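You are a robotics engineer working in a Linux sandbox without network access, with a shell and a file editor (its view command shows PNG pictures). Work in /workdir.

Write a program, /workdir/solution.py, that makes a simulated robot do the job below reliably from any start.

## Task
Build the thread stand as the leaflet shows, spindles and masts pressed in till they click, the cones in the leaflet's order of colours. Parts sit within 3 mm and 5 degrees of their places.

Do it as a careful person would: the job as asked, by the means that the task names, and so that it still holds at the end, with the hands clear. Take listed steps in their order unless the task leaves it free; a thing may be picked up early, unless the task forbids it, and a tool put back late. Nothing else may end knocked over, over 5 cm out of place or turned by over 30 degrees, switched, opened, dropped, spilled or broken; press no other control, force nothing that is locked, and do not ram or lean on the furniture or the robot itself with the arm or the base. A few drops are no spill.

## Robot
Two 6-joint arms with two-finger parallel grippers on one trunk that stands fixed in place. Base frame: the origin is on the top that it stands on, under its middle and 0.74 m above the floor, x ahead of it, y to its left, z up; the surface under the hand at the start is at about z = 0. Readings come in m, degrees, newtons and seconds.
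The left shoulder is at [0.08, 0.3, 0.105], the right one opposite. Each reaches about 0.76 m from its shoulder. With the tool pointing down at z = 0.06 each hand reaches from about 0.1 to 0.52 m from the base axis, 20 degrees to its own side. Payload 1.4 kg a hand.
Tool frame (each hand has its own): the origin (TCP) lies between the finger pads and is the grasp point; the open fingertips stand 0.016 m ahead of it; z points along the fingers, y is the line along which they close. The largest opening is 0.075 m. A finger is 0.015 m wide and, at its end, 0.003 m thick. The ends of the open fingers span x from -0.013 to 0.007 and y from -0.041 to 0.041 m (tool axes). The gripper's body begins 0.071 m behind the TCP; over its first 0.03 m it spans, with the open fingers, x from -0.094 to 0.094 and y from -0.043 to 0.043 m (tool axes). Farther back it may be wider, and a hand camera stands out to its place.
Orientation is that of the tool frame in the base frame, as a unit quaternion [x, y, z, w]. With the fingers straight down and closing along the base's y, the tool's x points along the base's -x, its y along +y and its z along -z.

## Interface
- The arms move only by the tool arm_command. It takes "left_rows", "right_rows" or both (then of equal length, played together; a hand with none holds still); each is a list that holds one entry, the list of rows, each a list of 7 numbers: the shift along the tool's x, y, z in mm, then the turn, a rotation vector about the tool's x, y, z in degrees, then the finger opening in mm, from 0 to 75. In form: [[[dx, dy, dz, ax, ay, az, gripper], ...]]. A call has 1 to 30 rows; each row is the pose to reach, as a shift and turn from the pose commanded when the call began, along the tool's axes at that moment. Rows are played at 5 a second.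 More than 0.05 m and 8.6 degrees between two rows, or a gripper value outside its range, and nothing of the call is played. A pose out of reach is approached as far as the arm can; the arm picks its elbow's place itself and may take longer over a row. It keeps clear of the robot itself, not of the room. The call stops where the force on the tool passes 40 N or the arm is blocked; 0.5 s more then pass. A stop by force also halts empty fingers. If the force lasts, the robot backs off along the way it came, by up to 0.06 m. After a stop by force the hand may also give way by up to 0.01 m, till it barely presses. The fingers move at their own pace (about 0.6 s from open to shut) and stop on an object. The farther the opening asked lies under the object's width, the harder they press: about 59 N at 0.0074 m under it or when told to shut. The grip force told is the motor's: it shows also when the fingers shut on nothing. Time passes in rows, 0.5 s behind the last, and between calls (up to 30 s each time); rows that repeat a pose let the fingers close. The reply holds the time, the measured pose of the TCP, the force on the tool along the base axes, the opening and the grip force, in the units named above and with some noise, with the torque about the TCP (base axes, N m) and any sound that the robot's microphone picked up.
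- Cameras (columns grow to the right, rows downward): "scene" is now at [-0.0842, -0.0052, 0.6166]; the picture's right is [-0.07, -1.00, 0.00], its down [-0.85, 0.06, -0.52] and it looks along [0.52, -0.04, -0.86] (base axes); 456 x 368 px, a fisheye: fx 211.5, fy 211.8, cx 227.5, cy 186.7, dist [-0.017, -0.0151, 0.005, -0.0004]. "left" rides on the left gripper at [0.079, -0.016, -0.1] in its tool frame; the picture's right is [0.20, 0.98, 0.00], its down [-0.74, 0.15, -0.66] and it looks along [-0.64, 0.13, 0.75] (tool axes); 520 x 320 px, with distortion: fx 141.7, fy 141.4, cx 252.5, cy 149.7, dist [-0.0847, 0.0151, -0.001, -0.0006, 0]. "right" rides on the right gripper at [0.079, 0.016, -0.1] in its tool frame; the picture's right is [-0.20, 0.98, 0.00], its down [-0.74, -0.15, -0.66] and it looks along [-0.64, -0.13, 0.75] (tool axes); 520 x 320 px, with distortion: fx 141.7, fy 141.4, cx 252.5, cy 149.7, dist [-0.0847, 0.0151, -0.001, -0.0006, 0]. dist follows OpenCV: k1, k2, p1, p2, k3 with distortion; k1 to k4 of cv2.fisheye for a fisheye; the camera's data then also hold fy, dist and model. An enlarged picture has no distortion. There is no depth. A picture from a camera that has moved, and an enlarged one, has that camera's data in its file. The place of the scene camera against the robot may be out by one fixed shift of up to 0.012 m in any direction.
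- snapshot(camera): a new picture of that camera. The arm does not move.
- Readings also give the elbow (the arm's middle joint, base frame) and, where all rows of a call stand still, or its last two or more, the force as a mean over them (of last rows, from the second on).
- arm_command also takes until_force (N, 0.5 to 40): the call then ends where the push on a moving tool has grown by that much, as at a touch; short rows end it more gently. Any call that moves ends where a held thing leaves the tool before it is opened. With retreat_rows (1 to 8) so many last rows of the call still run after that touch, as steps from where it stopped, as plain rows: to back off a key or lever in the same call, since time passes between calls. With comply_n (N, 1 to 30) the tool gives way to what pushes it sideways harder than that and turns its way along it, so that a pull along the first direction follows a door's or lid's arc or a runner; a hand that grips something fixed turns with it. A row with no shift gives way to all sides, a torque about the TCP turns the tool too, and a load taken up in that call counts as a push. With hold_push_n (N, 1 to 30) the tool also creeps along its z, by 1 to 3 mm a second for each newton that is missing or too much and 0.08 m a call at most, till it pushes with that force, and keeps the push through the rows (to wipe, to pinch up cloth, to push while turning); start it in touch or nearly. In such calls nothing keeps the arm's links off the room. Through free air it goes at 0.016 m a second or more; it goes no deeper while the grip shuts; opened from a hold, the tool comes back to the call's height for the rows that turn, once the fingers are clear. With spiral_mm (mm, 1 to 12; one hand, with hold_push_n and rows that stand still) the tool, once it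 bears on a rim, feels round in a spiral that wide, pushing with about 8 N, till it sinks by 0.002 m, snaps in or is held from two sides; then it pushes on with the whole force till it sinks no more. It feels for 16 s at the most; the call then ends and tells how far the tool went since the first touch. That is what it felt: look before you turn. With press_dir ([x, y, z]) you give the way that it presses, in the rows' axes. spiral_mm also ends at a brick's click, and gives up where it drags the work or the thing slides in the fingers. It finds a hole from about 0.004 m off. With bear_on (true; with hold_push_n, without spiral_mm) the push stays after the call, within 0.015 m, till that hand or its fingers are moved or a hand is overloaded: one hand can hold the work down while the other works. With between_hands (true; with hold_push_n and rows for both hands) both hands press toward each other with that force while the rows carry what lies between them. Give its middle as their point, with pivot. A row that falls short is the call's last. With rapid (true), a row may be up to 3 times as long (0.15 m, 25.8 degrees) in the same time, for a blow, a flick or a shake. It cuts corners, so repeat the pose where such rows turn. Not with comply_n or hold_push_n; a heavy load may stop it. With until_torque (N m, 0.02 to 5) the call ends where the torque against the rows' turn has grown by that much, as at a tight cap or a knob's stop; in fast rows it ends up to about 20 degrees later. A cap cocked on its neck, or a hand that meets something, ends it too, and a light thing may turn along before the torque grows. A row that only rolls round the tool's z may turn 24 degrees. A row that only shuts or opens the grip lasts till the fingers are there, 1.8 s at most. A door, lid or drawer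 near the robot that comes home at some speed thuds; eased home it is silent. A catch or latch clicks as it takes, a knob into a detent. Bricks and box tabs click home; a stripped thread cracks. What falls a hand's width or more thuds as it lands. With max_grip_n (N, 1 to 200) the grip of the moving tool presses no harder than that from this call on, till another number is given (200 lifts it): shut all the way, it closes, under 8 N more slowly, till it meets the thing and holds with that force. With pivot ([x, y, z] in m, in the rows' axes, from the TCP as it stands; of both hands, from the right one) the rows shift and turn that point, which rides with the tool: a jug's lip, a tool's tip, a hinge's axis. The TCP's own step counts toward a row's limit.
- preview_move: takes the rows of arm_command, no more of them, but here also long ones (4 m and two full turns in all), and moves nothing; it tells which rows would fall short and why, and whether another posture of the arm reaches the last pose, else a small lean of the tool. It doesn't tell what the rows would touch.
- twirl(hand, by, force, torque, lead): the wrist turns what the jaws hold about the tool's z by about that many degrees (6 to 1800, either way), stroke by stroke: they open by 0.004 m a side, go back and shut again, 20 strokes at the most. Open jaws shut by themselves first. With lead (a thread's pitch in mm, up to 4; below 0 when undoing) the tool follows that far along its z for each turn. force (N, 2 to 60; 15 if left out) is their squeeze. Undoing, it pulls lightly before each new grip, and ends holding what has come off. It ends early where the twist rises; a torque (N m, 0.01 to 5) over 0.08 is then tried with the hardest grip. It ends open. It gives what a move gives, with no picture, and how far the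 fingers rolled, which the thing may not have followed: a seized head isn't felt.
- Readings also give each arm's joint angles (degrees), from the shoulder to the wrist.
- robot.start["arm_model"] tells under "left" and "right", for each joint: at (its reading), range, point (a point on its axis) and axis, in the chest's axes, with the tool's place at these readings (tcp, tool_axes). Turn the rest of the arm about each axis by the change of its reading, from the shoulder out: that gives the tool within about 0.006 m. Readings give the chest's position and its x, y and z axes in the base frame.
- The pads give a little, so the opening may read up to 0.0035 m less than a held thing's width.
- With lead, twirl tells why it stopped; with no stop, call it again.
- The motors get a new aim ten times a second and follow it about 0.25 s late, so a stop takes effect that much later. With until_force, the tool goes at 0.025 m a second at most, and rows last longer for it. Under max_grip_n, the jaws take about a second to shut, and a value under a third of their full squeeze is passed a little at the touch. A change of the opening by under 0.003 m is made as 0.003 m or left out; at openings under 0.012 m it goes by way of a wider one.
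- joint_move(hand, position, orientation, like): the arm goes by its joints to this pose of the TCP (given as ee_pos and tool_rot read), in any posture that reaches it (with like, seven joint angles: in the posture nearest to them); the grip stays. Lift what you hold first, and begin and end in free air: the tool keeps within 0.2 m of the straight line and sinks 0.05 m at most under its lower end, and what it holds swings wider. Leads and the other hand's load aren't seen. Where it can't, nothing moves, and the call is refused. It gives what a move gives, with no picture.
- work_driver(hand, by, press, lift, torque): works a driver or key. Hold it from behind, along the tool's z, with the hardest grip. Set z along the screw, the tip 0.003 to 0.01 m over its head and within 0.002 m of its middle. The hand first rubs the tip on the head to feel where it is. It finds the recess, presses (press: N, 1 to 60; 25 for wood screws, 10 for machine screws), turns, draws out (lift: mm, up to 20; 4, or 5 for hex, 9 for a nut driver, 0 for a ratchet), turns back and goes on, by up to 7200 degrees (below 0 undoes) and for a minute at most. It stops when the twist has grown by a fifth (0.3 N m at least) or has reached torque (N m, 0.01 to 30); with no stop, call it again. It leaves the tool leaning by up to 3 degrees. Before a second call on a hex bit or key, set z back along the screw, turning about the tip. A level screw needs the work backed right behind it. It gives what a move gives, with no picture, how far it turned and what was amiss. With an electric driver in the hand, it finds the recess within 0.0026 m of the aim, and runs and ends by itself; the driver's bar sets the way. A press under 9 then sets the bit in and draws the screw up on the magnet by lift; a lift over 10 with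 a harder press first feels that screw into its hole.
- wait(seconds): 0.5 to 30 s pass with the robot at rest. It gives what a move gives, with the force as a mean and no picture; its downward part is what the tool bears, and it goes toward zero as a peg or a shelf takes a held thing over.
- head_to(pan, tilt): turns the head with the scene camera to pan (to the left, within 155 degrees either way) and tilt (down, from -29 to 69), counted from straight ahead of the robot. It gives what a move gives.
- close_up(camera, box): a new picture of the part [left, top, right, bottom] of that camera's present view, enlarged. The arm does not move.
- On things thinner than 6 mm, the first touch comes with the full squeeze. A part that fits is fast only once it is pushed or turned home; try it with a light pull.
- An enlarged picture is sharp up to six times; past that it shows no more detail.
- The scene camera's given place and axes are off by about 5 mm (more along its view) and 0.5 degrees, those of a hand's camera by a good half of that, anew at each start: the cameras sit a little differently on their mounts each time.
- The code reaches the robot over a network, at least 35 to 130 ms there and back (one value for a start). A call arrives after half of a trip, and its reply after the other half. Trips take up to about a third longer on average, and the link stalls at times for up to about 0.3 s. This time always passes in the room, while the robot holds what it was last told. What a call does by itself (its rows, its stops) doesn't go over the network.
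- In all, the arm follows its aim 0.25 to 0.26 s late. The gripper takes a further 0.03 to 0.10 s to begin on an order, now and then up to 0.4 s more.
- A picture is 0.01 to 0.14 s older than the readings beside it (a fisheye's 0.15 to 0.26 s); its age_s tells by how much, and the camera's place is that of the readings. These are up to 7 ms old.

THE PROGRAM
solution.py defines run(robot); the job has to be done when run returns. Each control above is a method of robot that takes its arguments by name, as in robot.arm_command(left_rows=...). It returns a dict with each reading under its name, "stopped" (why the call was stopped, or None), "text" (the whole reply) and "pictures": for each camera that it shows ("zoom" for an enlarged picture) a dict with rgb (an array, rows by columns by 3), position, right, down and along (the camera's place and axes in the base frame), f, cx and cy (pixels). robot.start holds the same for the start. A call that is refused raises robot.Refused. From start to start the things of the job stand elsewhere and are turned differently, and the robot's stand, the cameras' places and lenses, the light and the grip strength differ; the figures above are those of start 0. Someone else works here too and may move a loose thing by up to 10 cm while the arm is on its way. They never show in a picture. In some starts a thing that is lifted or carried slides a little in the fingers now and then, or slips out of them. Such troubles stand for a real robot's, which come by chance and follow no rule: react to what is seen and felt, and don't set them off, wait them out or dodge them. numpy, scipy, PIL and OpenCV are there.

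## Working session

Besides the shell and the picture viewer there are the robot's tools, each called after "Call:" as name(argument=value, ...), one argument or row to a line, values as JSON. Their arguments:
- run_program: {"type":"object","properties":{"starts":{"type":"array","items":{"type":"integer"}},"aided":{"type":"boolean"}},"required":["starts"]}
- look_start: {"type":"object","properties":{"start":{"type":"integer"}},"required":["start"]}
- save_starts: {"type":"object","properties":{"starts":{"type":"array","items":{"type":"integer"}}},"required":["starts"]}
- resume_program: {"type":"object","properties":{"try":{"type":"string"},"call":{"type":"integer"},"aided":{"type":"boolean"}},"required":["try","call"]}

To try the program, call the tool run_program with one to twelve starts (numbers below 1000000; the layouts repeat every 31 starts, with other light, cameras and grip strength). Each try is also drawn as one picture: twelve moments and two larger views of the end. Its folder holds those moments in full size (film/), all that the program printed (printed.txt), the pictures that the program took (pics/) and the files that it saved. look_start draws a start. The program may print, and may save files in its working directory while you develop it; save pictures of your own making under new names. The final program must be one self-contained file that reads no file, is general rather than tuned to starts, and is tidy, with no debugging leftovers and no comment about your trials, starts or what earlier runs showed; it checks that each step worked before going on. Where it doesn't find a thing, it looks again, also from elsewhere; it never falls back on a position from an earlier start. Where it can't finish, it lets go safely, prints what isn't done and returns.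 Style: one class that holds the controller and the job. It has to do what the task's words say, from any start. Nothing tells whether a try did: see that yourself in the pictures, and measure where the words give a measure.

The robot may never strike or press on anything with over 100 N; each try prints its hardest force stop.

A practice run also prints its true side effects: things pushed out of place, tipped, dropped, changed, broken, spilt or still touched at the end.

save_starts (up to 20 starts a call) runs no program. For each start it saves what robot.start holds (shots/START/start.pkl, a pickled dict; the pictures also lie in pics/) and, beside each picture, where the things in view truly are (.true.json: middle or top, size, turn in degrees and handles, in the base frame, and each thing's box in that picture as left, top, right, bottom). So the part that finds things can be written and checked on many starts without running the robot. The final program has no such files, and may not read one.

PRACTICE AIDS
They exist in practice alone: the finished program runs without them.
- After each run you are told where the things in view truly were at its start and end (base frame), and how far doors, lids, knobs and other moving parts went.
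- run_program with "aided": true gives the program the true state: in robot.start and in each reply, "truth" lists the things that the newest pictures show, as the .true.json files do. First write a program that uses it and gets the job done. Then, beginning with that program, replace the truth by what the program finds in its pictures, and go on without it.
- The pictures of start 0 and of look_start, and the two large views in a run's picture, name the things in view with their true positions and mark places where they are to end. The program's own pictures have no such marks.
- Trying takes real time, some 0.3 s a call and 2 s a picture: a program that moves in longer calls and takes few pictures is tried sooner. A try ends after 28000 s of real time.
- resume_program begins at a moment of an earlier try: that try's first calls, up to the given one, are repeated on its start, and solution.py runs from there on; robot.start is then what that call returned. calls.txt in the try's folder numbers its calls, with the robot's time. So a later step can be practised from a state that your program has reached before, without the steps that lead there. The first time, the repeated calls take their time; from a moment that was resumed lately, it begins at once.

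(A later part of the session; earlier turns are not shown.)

```bash
cd /workdir && cat src/55_find.py
```

```text
# ---------------------------------------------------------------- finding things

# The workplace, in the frame of the base as it is found: the mat, the leaflet behind it, and the room that
# the neighbours' work takes beside it.
MAT = Block((-0.17, 0.385), (-0.35, 0.365), (-BASE_Z, MAT_Z - BASE_Z))
OWN_AREA = Block((-0.34, 0.385), (-0.385, 0.57), (-BASE_Z, -BASE_Z))
TILES = grid([-0.22, -0.03, 0.16], [-0.28, -0.09, 0.1, 0.29, 0.47], -0.018).reshape(-1, 3)
LEAFLET = Block((-0.003, 0), (-0.216, 0.216), (0, 0.305))
LEAFLET_PLACE = pose([0.173, 0, MAT_Z - BASE_Z], turn([0, 1, 0], 33))
NEIGHBOURS = [(pose([0.06, -0.396, -BASE_Z], turn([0, 1, 0], 33)), Block((0, 0.1), (-0.5, 0), (0, 0.31))),
              (np.eye(4), Block((-0.22, 0.3), (-0.9, -0.4), (-BASE_Z, 0.04))),
              (np.eye(4), Block((-0.4, 0), (0.61, 1.1), (-BASE_Z, 0.1))),
              (np.eye(4), Block((0, 0.4), (0.61, 1.1), (-BASE_Z, 0.26)))]
BAR_REST = [Block((-0.146, -0.098), (y - 0.008, y + 0.008), (MAT_Z - BASE_Z, -0.012)) for y in (-0.1, 0.1)] + [
    Block((-0.129, -0.115), (-0.1, 0.1), (MAT_Z - BASE_Z, -0.02))]
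BASE_HOLES = [Block((-0.005, 0.005), (y - 0.005, y + 0.005), (0, 0)) for _, y, _ in (*SPINDLE_HOLES, *MAST_HOLES)]
BASE_RIM = [Block(x, y, (-0.006, 0)) for x, y in [
    *(((x - 0.002, x + 0.002), (-BASE_HALF, BASE_HALF)) for x in (-0.066, BASE_BACK)),
    *(((-0.066, BASE_BACK), (y - 0.002, y + 0.002)) for y in (-BASE_HALF, BASE_HALF))]]
BAR_ON_REST = pose([-0.122, 0, -0.012])
RACK_SOCKETS = [(kind, np.array([0.042 * k, 0, 0.014])) for k, kind in zip(range(-3, 4), ['spindle'] * 5 + ['mast'] * 2)]
LEAFLET_CONES = np.array([[[0, y - 0.0142 * k, z - 0.0021 * k] for k in range(5)]
                          for y, z in ((-0.125, 0.212), (-0.0225, 0.074))])
RODS = ('spindle', 'mast')
LEAST_MATCH = {'spindle': 0.48, 'mast': 0.48, 'holder': 0.33, 'cone': 0.33, 'bar': 0.4, 'rack': 0.45}
LEAST_STEEL = 0.25
LYING = {'cone': 94.6, 'holder': 105.0, 'spindle': 90.0, 'mast': 90.0}


def base_guesses(view):
    """Poses at which a pale face of the base's size may lie, the likeliest first."""
    step, xs, ys = 0.004, np.arange(0.0, 0.8, 0.004), np.arange(-0.7, 0.7, 0.004)
    light = np.log(view.sample(grid(xs, ys, BASE_Z))[..., 2] + 20)
    near = grid(*[np.arange(-0.22, 0.221, step)] * 2, BASE_Z - 0.01)
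    guesses = []
    for yaw in range(-40, 41, 8):
        gaps = SHAPES['base'][0].distance(apply(inverse(pose([0, 0, BASE_Z], turn(UP, yaw))), near))
        inside, around = gaps < -0.002, (gaps > 0.004) & (gaps < 0.03)
        score = cv2.filter2D(light, -1, np.float32(inside / inside.sum() - around / around.sum()))
        for i, j in np.argwhere((score == ndimage.maximum_filter(score, 25)) & (score > 0.05)):
            guesses.append((score[i, j], pose([xs[i], ys[j], BASE_Z], turn(UP, yaw))))
    chosen = []
    for _, T in sorted(guesses, key=lambda g: -g[0]):
        if all(gap(T, other)[0] > 0.04 for other in chosen):
            chosen.append(T)
    return chosen[:4]


def level_frame(T):
    """The nearest pose at which the base lies flat on the mat."""
    return pose([*T[:2, 3], BASE_Z], turn(UP, heading(T[:3, 0])))


def white_of(view, frame):
    """The colour in which this camera shows the base's top."""
    P = apply(frame, grid(np.linspace(-0.058, 0.04, 15), np.linspace(-0.16, 0.16, 33)))
    rgb = view.sample(P)[view.shows(P)]
    light = rgb[:, 2]
    low, high = np.percentile(light, [60, 90])
    return np.median(rgb[(light >= low) & (light <= high)], axis=0)


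def patches(view, colour, size, area, known):
    """Points in the room at which patches of a colour show, the strongest first."""
    ground = view.at_height(np.stack(np.meshgrid(np.arange(view.w), np.arange(view.h)), -1), 0.02)
    ahead = (ground - view.eye) @ view.T[:3, 2] > 0
    own = likeness(view, colour) * (ahead & (area.distance(ground) < 0.025))
    own = own * (1 - silhouette(view, view.cover + known, 2))
    pixels = size / view.pixel_size(ground[view.h // 2, view.w // 2])
    strength = cv2.GaussianBlur(own.astype(np.float32), (0, 0), float(np.clip(pixels, 1, 20)))
    peaks = np.argwhere((strength == ndimage.maximum_filter(strength, int(np.clip(3 * pixels, 3, 60)))) & (strength > 0.15))
    return [ground[i, j] for i, j in sorted(peaks, key=lambda p: -strength[p[0], p[1]])]


def resting_turns(kind, yaw):
    if kind in LYING:
        return [np.eye(3)] + [turn(UP, yaw + k) @ turn([0, 1, 0], LYING[kind]) for k in range(0, 360, 45)]
    if kind == 'bar':
        return [turn(UP, yaw + 90) @ turn([0, 1, 0], roll) for roll in (0, 90)]
    return [turn(UP, wrap(yaw, 180))]


def resting_spread(thing, shift):
    """How a thing at rest may lie otherwise than thought."""
    if thing.kind == 'bar':
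        along = thing.T[:3, 1]
        return motions([shift, 2 * shift, 0.006], [4, 3, 2], np.array([unit(cross(along, UP)), along, UP]).T)
    if thing.kind == 'rack':
        return motions([2.5 * shift, shift, 0], [0, 0, 2], thing.T[:3, :3])
    if thing.lean > 45:
        return motions([shift, shift, 0.002], [1.5, 1.5, 1500 * shift])
    if thing.colour == 'steel':
        return motions([0.001, 0.001, 0.0004], [3, 3, 0], about=thing.T[:3, 3], centre=thing.centre)
    return motions([shift, shift, 0.0015], [4, 4, 0] if thing.kind == 'holder' else [1, 1, 0])


def seated(found, part):
    """Whether what was found is this part in its place."""
    return (found.match > LEAST_MATCH[part.kind] and np.linalg.norm(found.centre - part.centre) < 0.004
            and angle_between(found.T[:3, 2], part.T[:3, 2]) < 5)


def coverage(view, thing, others):
    """The share of the thing's visible outline area that has its colour, and that area in pixels."""
    body = silhouette(view, [Thing(thing.kind, thing.T, painted(thing))]) > hidden(view, thing, others)
    return (likeness(view, thing.colour)[body].mean() if body.any() else 0.0), body.sum()


def eyelet_share(view, bar):
    """How well the white eyelets, which are alike on both faces, show where this pose of the bar has them."""
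    facing = unit(view.eye - bar.centre) @ bar.T[:3, 2]
    if abs(facing) < 0.15:
        return 0.4
    rings = np.vstack([Round.ring(bar.height * (facing > 0), 0.004, 12) + hole for hole in SPINDLE_HOLES])
    return 1 - view.sample(apply(bar.T, rings)[None], likeness(view, 'navy')).mean()


def identify(part, view, point, others, floor):
    """The part at rest where it best explains the patch of its colour near `point`; None if it doesn't."""
    alike = [o for o in others if o.colour == part.colour or o.kind == 'base' and part.colour in ('white', 'navy')]
    own = (likeness(view, part.colour) > 0.5) & (silhouette(view, view.cover + alike, 2) == 0)
    own = cv2.morphologyEx(own.astype(np.uint8), cv2.MORPH_OPEN, disc(0.0015 / view.pixel_size(point)))
    ground = view.at_height(np.argwhere(own)[:, ::-1], point[2])
    for reach in (1.2, 1.2, 1.1, 1.1, 1.1, 1.1):
        near = ground[np.linalg.norm(ground - point, axis=1) < reach * part.radius]
        if len(near) < 20:
            return None
        point = near.mean(0)
    yaw = heading(np.linalg.eigh(np.cov(near[:, :2].T))[1][:, -1])
    best = (0, None)
    for R in resting_turns(part.kind, yaw):
        height = floor(point) - ((part.corners - part.middle) @ R.T)[:, 2].min() + (0.006 if part.kind == 'bar' else 0)
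        centre = view.at_height(view.project(point), height)
        guess = part.at(pose(centre - R @ part.middle, R))
        found = fit(guess, [view], resting_spread(guess, 0.009), others, 2)
        share, area = coverage(view, found, others)
        score = found.match * (share - 0.4) * area ** 0.5 * (1.15 if found.lean < 45 else 1)
        if part.kind == 'bar':
            score *= 0.3 + eyelet_share(view, found)
        if score > best[0] and share > 0.6 and found.match > 0.38 and found.seen > 0.15:
            best = (score, found)
    return best[1]


def fit_anyhow(part, views, others):
    """The fallen part where two views show it, however it is turned or propped up."""
    pool = [part.at(pose(part.centre + 0.015 * UP, turn(UP, yaw) @ turn([0, 1, 0], 75)) @ pose(-part.middle))
            for yaw in range(0, 360, 45)]
    for keep, shift, angle, levels in ((5, 0.018, 14, 1), (3, 0.012, 14, 2), (2, 0.008, 10, 2), (1, 0.003, 4, 3)):
        pool = sorted((fit(t, views, motions(shift, angle), others, levels) for t in pool), key=lambda t: -t.match)[:keep]
    return pool[0]


def steel_image(view, known):
    """For each pixel: how light it is, how warm its colour is, and whether nothing known covers it."""
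    n = np.log((view.rgb + np.float32(3)) / (np.float32(view.white) + 3))
    return np.dstack([n.mean(-1), n[..., 0] - n[..., 2], 1 - silhouette(view, view.cover + known, 2)])


def steeliness(middle, sides, shown):
    """Lying steel is cooler in colour than the wood or the paint on both its sides. All three are samples of
    `steel_image`; what cannot be seen counts a little."""
    light, warmth, free = np.moveaxis(middle, -1, 0)
    cooler = np.maximum(np.minimum(*sides)[..., 1] - warmth - 0.01, 0)
    steel = cooler / (cooler + 0.04) * above(-abs(warmth + 0.08), -0.13, 0.04) * above(light, -0.95, 0.15)
    return 0.08 + (steel - 0.08) * free * shown


def steel_streaks(view, place, rod, known):
    """The rod laid along each of the clearest streaks of steel, on the level of `place`."""
    image, span, half = steel_image(view, known), np.arange(-0.17, 0.17, 0.001), round(1000 * rod.corners[:, 0].max())
    streaks, chosen = [], []
    for yaw in range(0, 180, 3):
        P = apply(pose(place, turn(UP, yaw)), grid(span[::3], span))
        strips = cv2.blur(view.sample(P, image), (half | 1, 3))
        steel = steeliness(strips, [np.roll(strips, k, axis=1) for k in (half + 3, -half - 3)], view.shows(P))
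        score = ndimage.uniform_filter1d(steel, round(rod.height / 0.003), axis=0, mode='constant')
        for at in np.argwhere((score == ndimage.maximum_filter(score, (40, 25))) & (score > 0.22)):
            streaks.append((score[tuple(at)], P[tuple(at)], yaw))
    for _, centre, yaw in sorted(streaks, key=lambda streak: -streak[0]):
        if len(chosen) < 3 and all(np.linalg.norm(centre - other.centre) > 0.3 * rod.height for other in chosen):
            chosen.append(rod.at(pose(centre, turn(UP, yaw) @ turn([0, 1, 0], 90)) @ pose(-rod.middle)))
    return chosen


def edge_strength(view, P, step, faint):
    """How clearly the picture changes from a step before these points to a step behind them (0 to 1)."""
    if 'log' not in view.maps:
        view.maps['log'] = np.log(cv2.GaussianBlur(view.rgb.astype(np.float32), (0, 0), 1.0) + 20)
    change = np.linalg.norm(view.sample(P + step, view.maps['log']) - view.sample(P - step, view.maps['log']), axis=-1)
    return change / (change + faint)


def edge_pairs(view, P, rod, mask):
    """How well both edges of a rod like this one show beside these points; what is masked counts a little."""
    radius, side = rod.corners[:, 0].max(), unit(np.cross(rod.T[:3, 2], P - view.eye))
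    both = np.prod([edge_strength(view, P + s * radius, 0.0008 * s, 0.08) for s in (side, -side)], axis=0)
    masked = np.max([view.sample(P + s * radius, mask) for s in (side, -side)], axis=0)
    return 0.15 + (both - 0.15) * view.shows(P) * (1 - masked)


def cross_edges(view, P, rod, mask):
    """How well an edge across the rod shows at each of a row of points; what is masked counts a little."""
    Q = P + np.linspace(-0.7, 0.7, 7)[:, None, None] * rod.corners[:, 0].max() * unit(np.cross(rod.T[:3, 2], P - view.eye))
    masked = ndimage.maximum_filter1d(view.sample(Q, mask).max(0), 5)
    return 0.25 + (edge_strength(view, Q, 0.0009 * rod.T[:3, 2], 0.06).mean(0) - 0.25) * view.shows(P) * (1 - masked)


def fit_ends(rod, views, spread, others, base):
    """As `fit`, for a rod that may be far off along its axis: edges run along its body, and across it only at its
    shoulders and ends. A hole of the base beyond its end would look like more of it."""
    found, body = fit(rod, views, spread, others), max(rod.solids, key=lambda solid: solid.z1 - solid.z0)
    z = np.arange(0, rod.height + 0.0005, 0.001)
    P = apply(found.T, np.outer(0.001 * np.arange(-45, len(z) + 45), UP))
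    along = across = 0
    for view in views:
        mask = hidden(view, found, others) | silhouette(view, [Thing('holes', base, BASE_HOLES)])
        seen_at = P + found.drift * view.doubts.any()
        along = along + edge_pairs(view, seen_at[None], found, mask)[0] - 0.15
        across = across + cross_edges(view, seen_at, found, mask)
    inside = np.minimum(z - body.z0, body.z1 - z)
    steps = (abs(inside) < 0.0004) * (rod.kind == 'mast') + (z == z[0]) + (z == z[-1])
    shifts = 0.001 * np.arange(-45, 46)
    scores = (np.correlate(np.minimum(along, 0.4 * along), inside > -0.0004) - 0.55 * np.correlate(across, inside > 0.0025)
              + 3 * np.correlate(ndimage.maximum_filter1d(across, 3), steps) - 20 * abs(shifts))
    if abs(shifts[np.argmax(scores)]) < 0.004:
        return found
    slid = fit(found.at(found.T @ pose(shifts[np.argmax(scores)] * UP)), views, spread, others)
    return slid if slid.match > found.match - 0.04 else found


def upright_streaks(view, place, rod, known, floor):
    """The rod stood where two upright edges, as far apart as it is wide, show best round `place`."""
    span = np.arange(-0.11, 0.11, 0.0008)
    feet = apply(pose(place * [1, 1, 0], turn(UP, heading(place - view.eye))), grid(span[::4], span))
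    feet[..., 2] = floor(feet)
    P = feet[..., None, :] + np.outer(np.r_[np.linspace(0.1, 0.87, 14) * rod.height, -0.012, rod.height + 0.01], UP)
    both = edge_pairs(view, P, rod, silhouette(view, view.cover + known, 2))
    score = both[..., :-2].mean(-1) - 0.2 * both[..., -2:].mean(-1)
    peaks = np.argwhere((score == ndimage.maximum_filter(score, (15, 15))) & (score > 0.25))
    return [rod.at(pose(feet[i, j])) for i, j in sorted(peaks, key=lambda at: -score[tuple(at)])[:3]]


def rested(rod, views, supports, known):
    """The lying rod where it shows as steel in all the views and both its halves rest on something. The guess may
    be far out along the last view's line of sight."""
    radius, random = rod.corners[:, 0].max(), np.random.default_rng(0)
    images = [cv2.GaussianBlur(steel_image(v, known), (0, 0), 0.4 * radius / v.pixel_size(rod.centre)) for v in views]
    supports = [t for t in supports if t.distance(rod.centre) < rod.radius + 0.1]
    along = np.r_[np.linspace(-1, 1, 24) * (rod.height / 2 - 0.002), np.outer([-1, 1], rod.height / 2 + np.r_[0.003, 0.007]).ravel()]
    pool = apply(rod.T, np.outer([0, rod.height], UP))[None]
    sight = unit(pool[0] - views[-1].eye)
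    for size in 0.72 ** np.r_[0, 0:12]:
        steps = 0.035 * sight * random.normal(size=(1200, 2, 1)) + 0.004 * random.normal(size=(1200, 2, 3)) * random.random((1200, 1, 1))
        pool = np.vstack([pool, pool[random.integers(len(pool), size=1200)] + size * steps])
        centres, axes = pool.mean(1, keepdims=True), unit(np.diff(pool, axis=1))
        P, steel = centres + along[:, None] * axes, []
        for view, image in zip(views, images):
            side = (radius + 0.003) * unit(np.cross(axes, view.eye - centres))
            steel.append(steeliness(view.sample(P, image), [view.sample(P + s, image) for s in (side, -side)], view.shows(P)))
        steel, P = np.array(steel), P[:, :24]
        below, inside = (np.min([t.distance(Q) for t in supports], axis=0) for Q in (P - radius * UP, P))
        unrest = abs(below.reshape(-1, 2, 12).min(2)).sum(1) + np.maximum(radius - inside.min(1), 0)
        merit = steel[..., :24].mean((0, 2)) - 0.15 * steel[..., 24:].mean((0, 2))
        order = np.concatenate([np.argsort(unrest / slack - merit)[:15] for slack in (0.03, 0.03 + 0.2 * size)])
        pool = (centres + rod.height * np.array([[-0.5], [0.5]]) * axes)[order]
    now = rod.at(pose(pool[0, 0], swing(rod.T[:3, 2], pool[0, 1] - pool[0, 0]) @ rod.T[:3, :3]))
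    now.match = (steel[:, order[0], :24].mean(1) - 0.4 * steel[:, order[0], 24:].mean(1)).min()
    return now


def taper(view, rod, others):
    """Above zero where the rod's outline and gleam draw together at its top, as at a point; below where they don't."""
    ahead, side = rod.T[:3, 2], unit(cross(rod.T[:3, 2], view.eye - rod.centre))
    offsets = grid(rod.height / 2 + 0.0002 * np.arange(-65, 30), 0.0002 * np.arange(-35, 35))
    P = rod.centre + offsets[..., :2] @ [ahead, side]
    dt, ds = np.gradient(cv2.GaussianBlur(np.log(view.sample(P) + 20), (0, 0), 1.0), axis=(0, 1))
    tt, ts, ss = (ndimage.gaussian_filter((a * b).sum(-1), 2.0) for a, b in ((dt, dt), (dt, ds), (ds, ds)))
    mask = hidden(view, rod, others) | silhouette(view, [t for t in others if t.kind == 'cone'], 2)
    shown = view.shows(P) * (1 - view.sample(P, mask))
    slant, strength = np.degrees(np.arctan2(2 * ts, ss - tt)) / 2, np.hypot(2 * ts, ss - tt) * shown
    one, other = (ndimage.uniform_filter(strength / (strength + 0.0007) * np.exp(-((slant - a) / 8) ** 2), (20, 11))
                  for a in (21, -21))
    return np.sqrt(abs(one[10:-10, 33:54] * other[10:-10, 17:38]).max()) - 0.2 * shown[40:65, 22:48].mean()


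def colour_order(view, leaflet):
    """The cones' colours from left to right in the leaflet's fourth step and in its finished stand, or None."""
    shifts = np.array([[0, y, z] for y, z in product(np.arange(-0.008, 0.0081, 0.001), repeat=2)])
    patch = np.array([[0, y, z] for y, z in product((-0.002, 0, 0.002), (-0.004, -0.002, 0, 0.002, 0.004))])
    P = apply(leaflet, LEAFLET_CONES[:, None, :, None] + shifts[:, None, None] + patch)
    votes = np.stack([view.sample(P, likeness(view, colour)).mean(-1) for colour in THREADS], -1)
    votes[..., THREADS.index('white')] *= 0.5
    orders = np.array(list(permutations(range(5))))
    scores = votes[:, :, np.arange(5), orders].sum(-1).max(1).sum(0)
    second, best = np.argsort(scores)[-2:]
    return [THREADS[k] for k in orders[best]] if scores[best] > max(4.0, scores[second] + 0.4) else None
```

```bash
cd /workdir && sed -n 1,470p src/70_job.py
```

```text
# ---------------------------------------------------------------- the job

class Hitch(Exception):
    """A step did not go as it should."""


@contextmanager
def forgiving():
    """A hitch ends this block, and the job goes on."""
    try:
        yield
    except Hitch as hitch:
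        print(f'trying again: {hitch}')


@contextmanager
def shunning(arm, T):
    """If this block fails for any reason but a slip, later plans prefer other poses than T."""
    try:
        yield
    except Hitch as hitch:
        arm.shunned += [] if 'left the tool' in str(hitch) else [T] * (3 if 'reach' in str(hitch) else 1)
        raise


class Slot:
    """A place for a part: its pose in the base's frame, and how far above it the part engages."""

    def __init__(self, name, kind, T, entry=0.0, colour=None):
        self.name, self.kind, self.T, self.entry, self.colour = name, kind, T, entry, colour or COLOUR_OF[kind]
        self.pressed = self.done = False

    def part(self, base):
        return Thing(self.kind, base @ self.T, colour=self.colour)


def stand_slots(colours):
    """The places on the stand, in the leaflet's order."""
    steps = [('spindle', SPINDLE_HOLES, -0.016, 0.016), ('holder', SPINDLE_HOLES, 0.0, 0.085),
             ('cone', SPINDLE_HOLES, 0.0045, 0.08), ('mast', MAST_HOLES, -0.016, 0.016)]
    slots = [Slot(f'{kind} {k + 1}', kind, pose(hole + height * UP), entry, colours[k] if kind == 'cone' else None)
             for kind, holes, height, entry in steps for k, hole in enumerate(holes)]
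    for slot in slots:
        slot.pressed = slot.colour == 'steel'
    return slots + [Slot('the guide bar', 'bar', pose(0.134 * UP), 0.018)]


def parked_joints(hand):
    return np.array([98.0 * SIDE[hand], 12, 55, 80, 0, 0])


SQUEEZE = {'spindle': 200, 'mast': 200, 'holder': 25, 'cone': 20, 'bar': 40}
Lookout = namedtuple('Lookout', 'hand place yaw')
LOOKOUTS = [Lookout(hand, [x, y, 0.21], yaw) for hand, x, y, yaw in (
    ('right', 0.06, -0.28, 0), ('right', 0.09, -0.15, 70), ('right', -0.12, -0.3, -10), ('right', -0.2, -0.1, 80),
    ('left', 0.09, 0.2, -70), ('left', 0.03, 0.3, 0), ('left', -0.15, 0.4, 30), ('left', -0.2, 0.12, -80))]
ROUNDS, REGRIP, SCENE_DOUBT = 60, 3.0, 0.0012


class Job:
    def __init__(self, robot):
        self.robot = robot
        self.arms = [ArmState(hand, robot.start) for hand in ('right', 'left')]
        self.scene = self.base = self.bench = self.rack = None
        self.fixtures = HEAD_POST + [arm_links(hand, parked_joints(hand))[0] for hand in SIDE]
        self.loose, self.slots, self.mirages = [], [], []
        self.clicked = False

    # ------------------------------------------------------------ moving

    def call(self, name, **arguments):
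        reply = getattr(self.robot, name)(**arguments)
        for arm in self.arms:
            arm.update(reply)
        heard = [line for line in reply['text'].splitlines() if line.startswith('heard')]
        self.clicked |= any('snap' in line or 'click' in line for line in heard)
        return reply

    def play(self, arm, poses, **options):
        """Commands these poses, in rows short enough."""
        path = []
        for before, T in zip([arm.command] + poses, poses):
            distance, angle = gap(before, T)
            count = int(max(distance / 0.045, angle / 8)) + 1
            path += [blend(before, T, (k + 1) / count) for k in range(count)]
        for first in range(0, len(path), 30):
            steps = [inverse(arm.command) @ T for T in path[first:first + 30]]
            rows = [np.r_[1000 * D[:3, 3], np.degrees(rotvec(D[:3, :3])), 1000 * arm.opening].tolist() for D in steps]
            try:
                reply = self.call('arm_command', **{arm.hand + '_rows': [rows]}, **options)
            except self.robot.Refused as refusal:
                raise Hitch(f'a move was refused: {refusal}')
            arm.command = path[first:first + 30][-1]
            if reply['stopped'] or 'out of reach' in reply['text']:
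                self.lose_step()
                arm.halted = True
                if 'left the tool' in reply['text']:
                    arm.held = None
                raise Hitch(f"the {arm.hand} arm stopped: {reply['stopped'] or 'out of reach'}")

    def follow(self, arm, poses):
        """Takes the tool through these true poses; each joint's command leads by its friction and its load."""
        q, commands = arm.q, []
        lead = joints_for(arm.hand, arm.command) - bearing(arm, q)
        for T in poses:
            before, q = q, arm.joints_to(T)
            lead = np.clip(np.clip(lead, -FRICTION, FRICTION) + 4 * (q - before), -FRICTION, FRICTION)
            commands.append(tool_pose(arm.hand, bearing(arm, q) + lead))
        self.play(arm, commands + commands[-1:])

    def glide(self, arm, T, step=0.012):
        """Goes straight to T."""
        start = arm.tool
        distance, angle = gap(start, T)
        count = int(max(distance / step, angle / 4)) + 1
        self.follow(arm, [blend(start, T, (k + 1) / count) for k in range(count)])

    def travel(self, arm, T):
        """Goes to T round whatever is in the way."""
        if not arm.in_step:
            self.regain_step(arm)
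        points = hand_points(arm.hand, round(1000 * max(arm.width, arm.opening)))
        if arm.held:
            points = np.vstack([points, apply(arm.held.T, arm.held.surface(0.008))])
        path = route(arm.hand, arm.tool, T, points, self.obstacles())
        self.follow(arm, [tool_pose(arm.hand, q) for q in path[1:]])

    def settle(self, arm, T, points, tolerance):
        """Brings these points of the tool where pose T has them, moving as few joints as will do."""
        boost, last = np.zeros(6), np.zeros(6)
        weights = np.r_[np.tile([2 / tolerance, 2 / tolerance, 1000], len(points)), 170, 170, 125]
        for _ in range(8):
            now = arm.tool
            misses, twist = apply(T, points) - apply(now, points), difference(T, now)[3:]
            if (np.linalg.norm(misses[:, :2], axis=1).max() < tolerance and abs(misses[:, 2]).max() < 0.003
                    and np.linalg.norm(twist) < np.radians(1)):
                return
            _, origins, axes = arm_chain(arm.hand, arm.q)
            J = np.vstack([joint_twists(origins, axes, p)[:3] for p in apply(now, points)] + [axes.T])
            J, wanted, options = np.radians(J) * weights[:, None], np.r_[misses.ravel(), twist] * weights, []
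            for use in np.array(list(product((True, False), repeat=6))[:-1]):
                step = np.zeros(6)
                step[use] = np.linalg.lstsq(J[:, use], wanted, rcond=None)[0]
                options.append((((J @ step - wanted) ** 2).sum() + ((J * JERK)[:, use] ** 2).sum(), step))
            step = min(options, key=lambda option: option[0])[1]
            way, before = np.sign(step), arm.q
            boost = np.where(way == last, boost, 0)
            idle = np.clip(joints_for(arm.hand, arm.command) - bearing(arm, before), -0.7 * FRICTION, 0.7 * FRICTION)
            q = bearing(arm, before) + np.where(way != 0, step + way * (FRICTION + boost), idle)
            self.play(arm, [tool_pose(arm.hand, np.clip(q, JOINT_LOW, JOINT_HIGH))])
            boost, last = boost + 0.12 * ((arm.q - before) * way < 0.5 * abs(step)), way

    def set_fingers(self, arm, opening, **options):
        arm.opening = opening
        self.play(arm, [arm.command], **options)

    def lose_step(self):
        """A stop or a joint move sets the commanded poses of both arms to about the measured ones."""
        for arm in self.arms:
            arm.command, arm.in_step = arm.read.copy(), False

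    def regain_step(self, arm):
        """A joint move on the spot makes this arm's commanded pose exactly known again."""
        T = shifted(arm.read, 0.002 * UP)
        try:
            self.call('joint_move', hand=arm.hand, position=T[:3, 3].tolist(),
                      orientation=Rot.from_matrix(T[:3, :3]).as_quat().tolist())
            self.lose_step()
            arm.command, arm.in_step = T, True
        except self.robot.Refused:
            pass

    def rise(self, arm, height):
        start = arm.tool
        self.follow(arm, [tool_pose(arm.hand, raised(arm.hand, start, h)) for h in np.arange(0.01, height, 0.02)])
        arm.halted = False

    def hover(self, arm, point, yaw, tilt):
        """Goes to a point given in the workplace's frame; the hand leans more where it has to."""
        T = pose(apply(self.bench, point), tool_axes(yaw, tilt))
        self.travel(arm, tool_pose(arm.hand, raised(arm.hand, T, 0)))
        self.register(arm)

    def park(self, arm):
        T = tool_pose(arm.hand, parked_joints(arm.hand))
        if gap(arm.tool, T)[0] > 0.04:
            self.travel(arm, T)

    # ------------------------------------------------------------ seeing

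    def step(self):
        """The empty places of the leaflet's first step that is not done."""
        waiting = [slot for slot in self.slots if not slot.done]
        return [slot for slot in waiting if slot.kind == waiting[0].kind]

    def built(self):
        return [slot.part(self.base) for slot in self.slots if slot.done]

    def things(self, but=None):
        stand = [Thing('base', self.base)] + self.built() if self.base is not None else []
        return [t for t in stand + self.loose + ([self.rack] if self.rack else []) if t is not but]

    def obstacles(self, but=None):
        return self.fixtures + self.things(but)

    def clutter(self, but=None):
        """What hides a lying rod, or might be taken for one."""
        return [t for t in self.obstacles(but) if t.kind not in ('ground', 'base', 'rack')] + [Thing('rim', self.base, BASE_RIM)]

    def floor(self, P):
        """The height of what things at these places rest on."""
        supports = [Thing('mat', self.bench, [MAT]), Thing('base', self.base)] + ([self.rack] if self.rack else [])
        return np.max([t.box[1, 2] * (t.distance(P * [1, 1, 0] + MAT_Z * UP) < 0.001) for t in supports], axis=0)

    def zoom(self, arm, points, margin=0.0):
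        """An enlarged picture of these points, by this arm's camera or, for None, by the scene camera."""
        wide = View(arm.lens, arm.camera_at(arm.q)[0]) if arm else self.scene
        points = np.array([p + d for p in points for d in margin * np.vstack([np.eye(3), -np.eye(3)])])
        points = points[(points - wide.eye) @ wide.T[:3, 2] > 0.5 * np.linalg.norm(points - wide.eye, axis=1)]
        if len(points) == 0:
            return None
        uv = np.clip(wide.project(points), 0, [wide.w, wide.h])
        box = np.r_[np.floor(uv.min(0)), np.ceil(uv.max(0))].astype(int)
        if min(box[2:] - box[:2]) < 8:
            return None
        picture = self.robot.close_up(camera=arm.hand if arm else 'scene', box=box.tolist())['pictures']['zoom']
        view = View(picture, wide.T, arm.white if arm else self.scene.white)
        view.cover = list(HEAD_POST)
        for other in self.arms:
            solids, links = hand_solids(other.hand, other.width), arm_links(other.hand, other.q + np.degrees(other.x[:6]))
            view.cover += [Thing('robot', other.tool, solids[:7] if other is arm else solids)]
            view.cover += links[:2] if other is arm else links
        return view

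    def sight(self, guess, reaches):
        """The base's pose near this guess, as the scene camera sees it, or None."""
        view = self.zoom(None, apply(guess, BASE_CORNERS), 0.015 + reaches[0])
        sighting = view and next(filter(None, (sight_base(view, guess, reach) for reach in reaches)), None)
        if sighting is None or sighting.marks < 3:
            return None

        def misses(x):
            return sighting.misses(self.scene.T, nudged(guess, np.array([x[0], x[1], 0, 0, 0, x[2]])))
        x = least_squares(misses, np.zeros(3), x_scale=0.01, loss='soft_l1', f_scale=0.4).x
        return nudged(guess, np.array([x[0], x[1], 0, 0, 0, x[2]])) if np.median(abs(misses(x))) < 0.5 else None

    def track_base(self, far=False):
        """Finds where the base lies now; with `far` also where it has been moved a long way."""
        base = self.sight(self.base, (0.006, 0.02))
        if base is None and far:
            base = next(filter(lambda T: T is not None, (self.sight(T, (0.03,)) for T in base_guesses(self.overview()))), None)
        if base is not None:
            self.base = base

    def register(self, arm):
        """Lets the hand's camera see the base, to learn where the hand truly is."""
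        reach = min(0.05, 2.5 * np.linalg.norm(arm.doubts(self.base[:3, 3])) + 0.004)
        view = self.zoom(arm, apply(self.base, BASE_TOP), max(0.012, reach))
        if view is None:
            return False
        sighting = sight_base(view, self.base, reach)
        if sighting is None and 0.012 <= reach < 0.025:
            sighting = sight_base(view, self.base, 0.011)
        if sighting is None or not arm.learn(arm.joints_of(view.data), sighting.view.T, sighting.information(self.base)):
            return False
        if arm.white is None:
            arm.white = white_of(sighting.view, self.base)
        return True

    def look_at(self, part, arm=None, margin=0.025):
        """The loose part as it lies now, or None if it is not there. It also shows the arm where its hand is."""
        near, far = arm and self.zoom(arm, part.points(), margin), self.zoom(None, part.points(), 0.02)
        views, others = [view for view in (near, far) if view], self.things(part)
        if near:
            near.doubts = arm.doubts(part.centre, SCENE_DOUBT)
        found = views and (self.fit_lying_rod if part.view else self.fit_at_rest)(part, views, others)
        if not found:
            return None
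        return found.at(shifted(found.T, -arm.adjust(found.centre, -found.drift, SCENE_DOUBT))) if near else found

    def fit_at_rest(self, part, views, others):
        found = fit(part, views, resting_spread(part, 0.005), others)
        if len(views) > 1 and (part.lean > 25 or found.match < 0.45):
            free = fit(fit(part, views, motions(0.007, 7), others), views, motions(0.003, 3), others)
            found = max(found, free, key=lambda f: f.match)
        if len(views) > 1 and part.lean > 25 and found.match < 0.45 and part.kind in ('cone', 'holder'):
            free = fit_anyhow(part, views, others)
            found = free if free.match > 0.47 and min(t.distance(free.centre) for t in others) > 0.004 else found
        if part.kind == 'bar':
            rolled = fit(found.turned([0, 1, 0], np.copysign(90, found.T[2, 0])), views, resting_spread(found, 0.003), others)
            found = max(found, rolled, key=lambda f: f.match * (0.3 + np.mean([eyelet_share(v, f) for v in views])))
        return found if found.match > LEAST_MATCH[part.kind] else None

    def fit_lying_rod(self, rod, views, others):
        """The rod where the nearest view agrees with the one that it was found in, with its point where that shows."""
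        found = rested(rod, [views[0], rod.view], self.obstacles(rod), self.clutter(rod))
        if found.match < LEAST_STEEL:
            return None
        spread = motions([0.001, 0.001, 0.0003], [0.3, 0.3, 1])
        found = fit_ends(found, views, spread, others, self.base)
        flipped = found.turned([1, 0, 0], 180)
        votes = rod.votes + sum(taper(view, found, others) - taper(view, flipped, others)
                                for view in (views if rod.votes else views + [rod.view]))
        found.votes = flipped.votes = abs(votes)
        return found if votes > 0 else fit(flipped, views, spread, others)

    def search(self, overview, arm, kind, colour, count):
        """Looks closely at each patch of the colour in the overview, till `count` such parts are known."""
        part, found = Thing(kind, np.eye(4), colour=colour), []
        printed = [t for t in self.fixtures if t.kind == 'leaflet']
        alike = [t for t in self.things() if t.colour == part.colour or t.kind == 'base' and kind != 'holder']
        area = Thing('area', self.bench, [OWN_AREA])
        for point in patches(overview, part.colour, 0.008, area, printed + alike)[:count + 4] if count > 0 else ():
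            if any(t.distance(point) < 0.012 for t in found):
                continue
            view = self.zoom(arm, [point], 1.3 * part.radius + 0.01)
            thing = view and identify(part, view, point, self.things() + found, self.floor)
            if self.credible(thing) and area.distance(thing.centre * [1, 1, 0]) < 0.005 and min(
                    t.distance(thing.centre) for t in self.things() + found + printed) > 0.004:
                found.append(thing)
            if sum(t.match > 0.5 for t in found) >= count:
                break
        return sorted(found, key=lambda t: -t.match)[:max(count, 0)]

    def overview(self, arm=None):
        return self.zoom(arm, apply(self.bench, OWN_AREA.surface(0.05)))

    def missing(self, kind, colour=None):
        """How many such parts are neither on the stand nor known to lie anywhere."""
        return (sum(slot.kind == kind and colour in (None, slot.colour) for slot in self.slots)
                - sum(thing.kind == kind and colour in (None, thing.colour) for thing in self.things()))

    def search_rack(self, overview):
        """Finds the rack, and the missing rods that stand in it."""
        before, now = self.rack, self.rack and self.look_at(self.rack)
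        self.rack = None
        self.rack = now or next(iter(self.search(overview, None, 'rack', None, 1)), before)
        if before and gap(before.T, self.rack.T)[0] > 0.005:
            self.loose = [t for t in self.loose if t.kind not in RODS]
        self.search_places(Thing(kind, self.rack.T @ pose(socket)) for kind, socket in RACK_SOCKETS if self.rack)

    def search_stand(self):
        """Finds missing parts of the present step that have fallen into one of its places."""
        slots = self.step()
        self.search_places(Thing(slot.kind, shifted(self.base, 0.006 * slot.pressed * UP) @ slot.T, colour=colour)
                           for slot in slots for colour in sorted({s.colour for s in slots}))

    def search_places(self, guesses):
        for part in guesses:
            if self.missing(part.kind, part.colour) > 0 and all(gap(t.T, part.T)[0] > 0.01 for t in self.loose):
                self.loose += filter(self.credible, [self.look_at(part)])

    def glimpses(self, arm):
        """What looks like a missing rod to one camera, as it goes over the workplace piece by piece."""
        rods = [Thing(kind, np.eye(4)) for kind in RODS if self.missing(kind) > 0]
        supports, known, found = self.obstacles(), self.clutter(), []
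        for rod, place in product(rods, apply(self.bench, TILES)):
            view = (arm is None or np.linalg.norm(place - arm.tool[:3, 3]) < 0.38) and self.zoom(arm, [place], 0.14)
            for guess in steel_streaks(view, place, rod, known) if view else ():
                now = rested(guess, [view], supports, known)
                now.view = view
                found += [now] if now.match > LEAST_STEEL else []
            view = arm is None and self.zoom(None, [place, place + rod.height * UP], 0.11)
            for guess in upright_streaks(view, place, rod, self.built() + self.loose, self.floor) if view else ():
                spread = motions([0.005, 0.001, 0.0003], [0.5, 0.5, 0], turn(UP, heading(guess.centre - view.eye)))
                now = fit(guess, [view], spread, self.things(), 2)
                found += [now] if now.match > 0.54 and now.seen > 0.4 else []
        return sorted(found, key=lambda t: -t.match * t.height)

    def search_rods(self, arm):
        """Looks for missing rods that lie or stand about, and checks each from elsewhere with a hand's camera."""
        for rod in self.glimpses(arm)[:6]:
            nearest = sorted(LOOKOUTS, key=lambda out: np.linalg.norm(apply(self.bench, out.place) - rod.centre))
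            for lookout in nearest[:3]:
                if self.missing(rod.kind) > 0 and self.credible(rod) and self.apart(rod):
                    other = self.look_out(lookout)
                    if rod.view is None or np.linalg.norm(rod.view.eye - apply(other.tool, other.mount[:3, 3])) > 0.08:
                        now = self.look_at(rod, other, 0.07)
                        if now and self.apart(now):
                            self.loose.append(now)
                            break
            else:
                self.mirages.append(rod)

    def apart(self, rod):
        """Whether this rod is another than those that are known."""
        return all(t.distance(rod.points(0.01)).mean() > 0.008 for t in self.things() if t.kind in RODS)

    def credible(self, part):
        """Whether this is a part, and not one that a closer look has shown to be none."""
        return part and all(t.kind != part.kind or np.linalg.norm(t.centre - part.centre) > 0.006 for t in self.mirages)

    def survey(self, arm=None):
        """Checks that the loose parts are where they were, and looks for those that are missing."""
        overview = self.overview(arm)
        if overview is None:
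            return
        for part in [t for t in self.loose if t.colour != 'steel' and arm is None]:
            now = fit(part, [overview], resting_spread(part, 0.002), self.things(part), 1)
            if now.seen > 0.3 and (now.match < 0.3 or gap(now.T, part.T)[0] > 0.006):
                self.replace(part, self.look_at(part))
        for kind, colour in [('bar', None), ('holder', None)] + [('cone', colour) for colour in THREADS]:
            self.loose += self.search(overview, arm, kind, colour, self.missing(kind, colour))
        if arm is None:
            if max(map(self.missing, RODS)) > 0:
                self.search_rack(overview)
            self.search_stand()

    def look_out(self, lookout):
        arm, other = sorted(self.arms, key=lambda a: a.hand != lookout.hand)
        self.park(other)
        self.hover(arm, lookout.place, lookout.yaw, 25)
        return arm

    def seek(self, kinds):
        """Looks round, also with the hands' cameras, till no part of these kinds is missing."""
        for lookout in [None] + LOOKOUTS:
            if max(map(self.missing, kinds)) <= 0:
                break
            arm = lookout and self.look_out(lookout)
            if arm:
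                self.survey(arm)
            self.search_rods(arm)
        for arm in self.arms:
            self.park(arm)

    def replace(self, part, now):
        self.loose = [t for t in self.loose if t is not part] + ([now] if now else [])

    def inspect(self):
        """Whether the uppermost parts sit in their places. One that is caught out of it counts as loose."""
        done, parts = [slot for slot in self.slots if slot.done], self.built()
        view = parts and self.zoom(None, np.vstack([part.outline for part in parts]), 0.015)
        for k, (slot, part) in enumerate(zip(done, parts)):
            if any(t.kind != 'bar' and np.linalg.norm((t.T - part.T)[:2, 3]) < 0.012 for t in parts[k + 1:] + self.loose):
                continue
            now = fit(part, [view], motions([0.001, 0.001, 0.003], [2, 2, 0.3]), self.things(), 2)
            if not seated(now, part):
                now = fit(part, [self.zoom(None, part.points(), 0.05)], motions([0.002, 0.002, 0.015], [5, 5, 1]), self.things())
                astray = now.match > 0.5 and not seated(now, part)
                slot.done = not astray and (slot.pressed or seated(now, part) or now.seen < 0.2)
                self.loose += [now] if astray else []
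        return all(slot.done for slot in done)

    def gauge(self, arm, unsure=False):
        """Measures how the part lies in the fingers, and where the hand is with it. With `unsure`, a rod may have
        been gripped far from the place that was meant."""
        others, unsure = self.built() if arm.held.kind == 'mast' else [], unsure and arm.held.kind in RODS
        for widen in (1, 3, 8):
            tool = arm.tool
            part = arm.held.at(tool @ arm.held.T)
            spread = motions(np.array([0.002 * widen, 0.0007, 0.002 * widen]), [0.7, 2.5 * widen, 0.7], tool[:3, :3],
                             tool[:3, 3], part.centre)
            near, far = (self.zoom(camera, part.points(), 0.008 * widen + 0.02 * unsure) for camera in (arm, None))
            if far:
                far.doubts = arm.doubts(part.centre)
            views = [view for view in (near, far) if view]
            found = fit_ends(part, views, spread, others, self.base) if unsure else fit(part, views, spread, others)
            if found.match > (0.4 if part.kind in RODS else 0.26):
                arm.held = found.at(inverse(tool) @ found.T)
                arm.adjust(found.centre, found.drift)
                return True
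        return False

    # ------------------------------------------------------------ getting ready

    def calibrate_mount(self, arm):
        """Finds how the camera sits on the hand, by the fingertips against the wall."""
```

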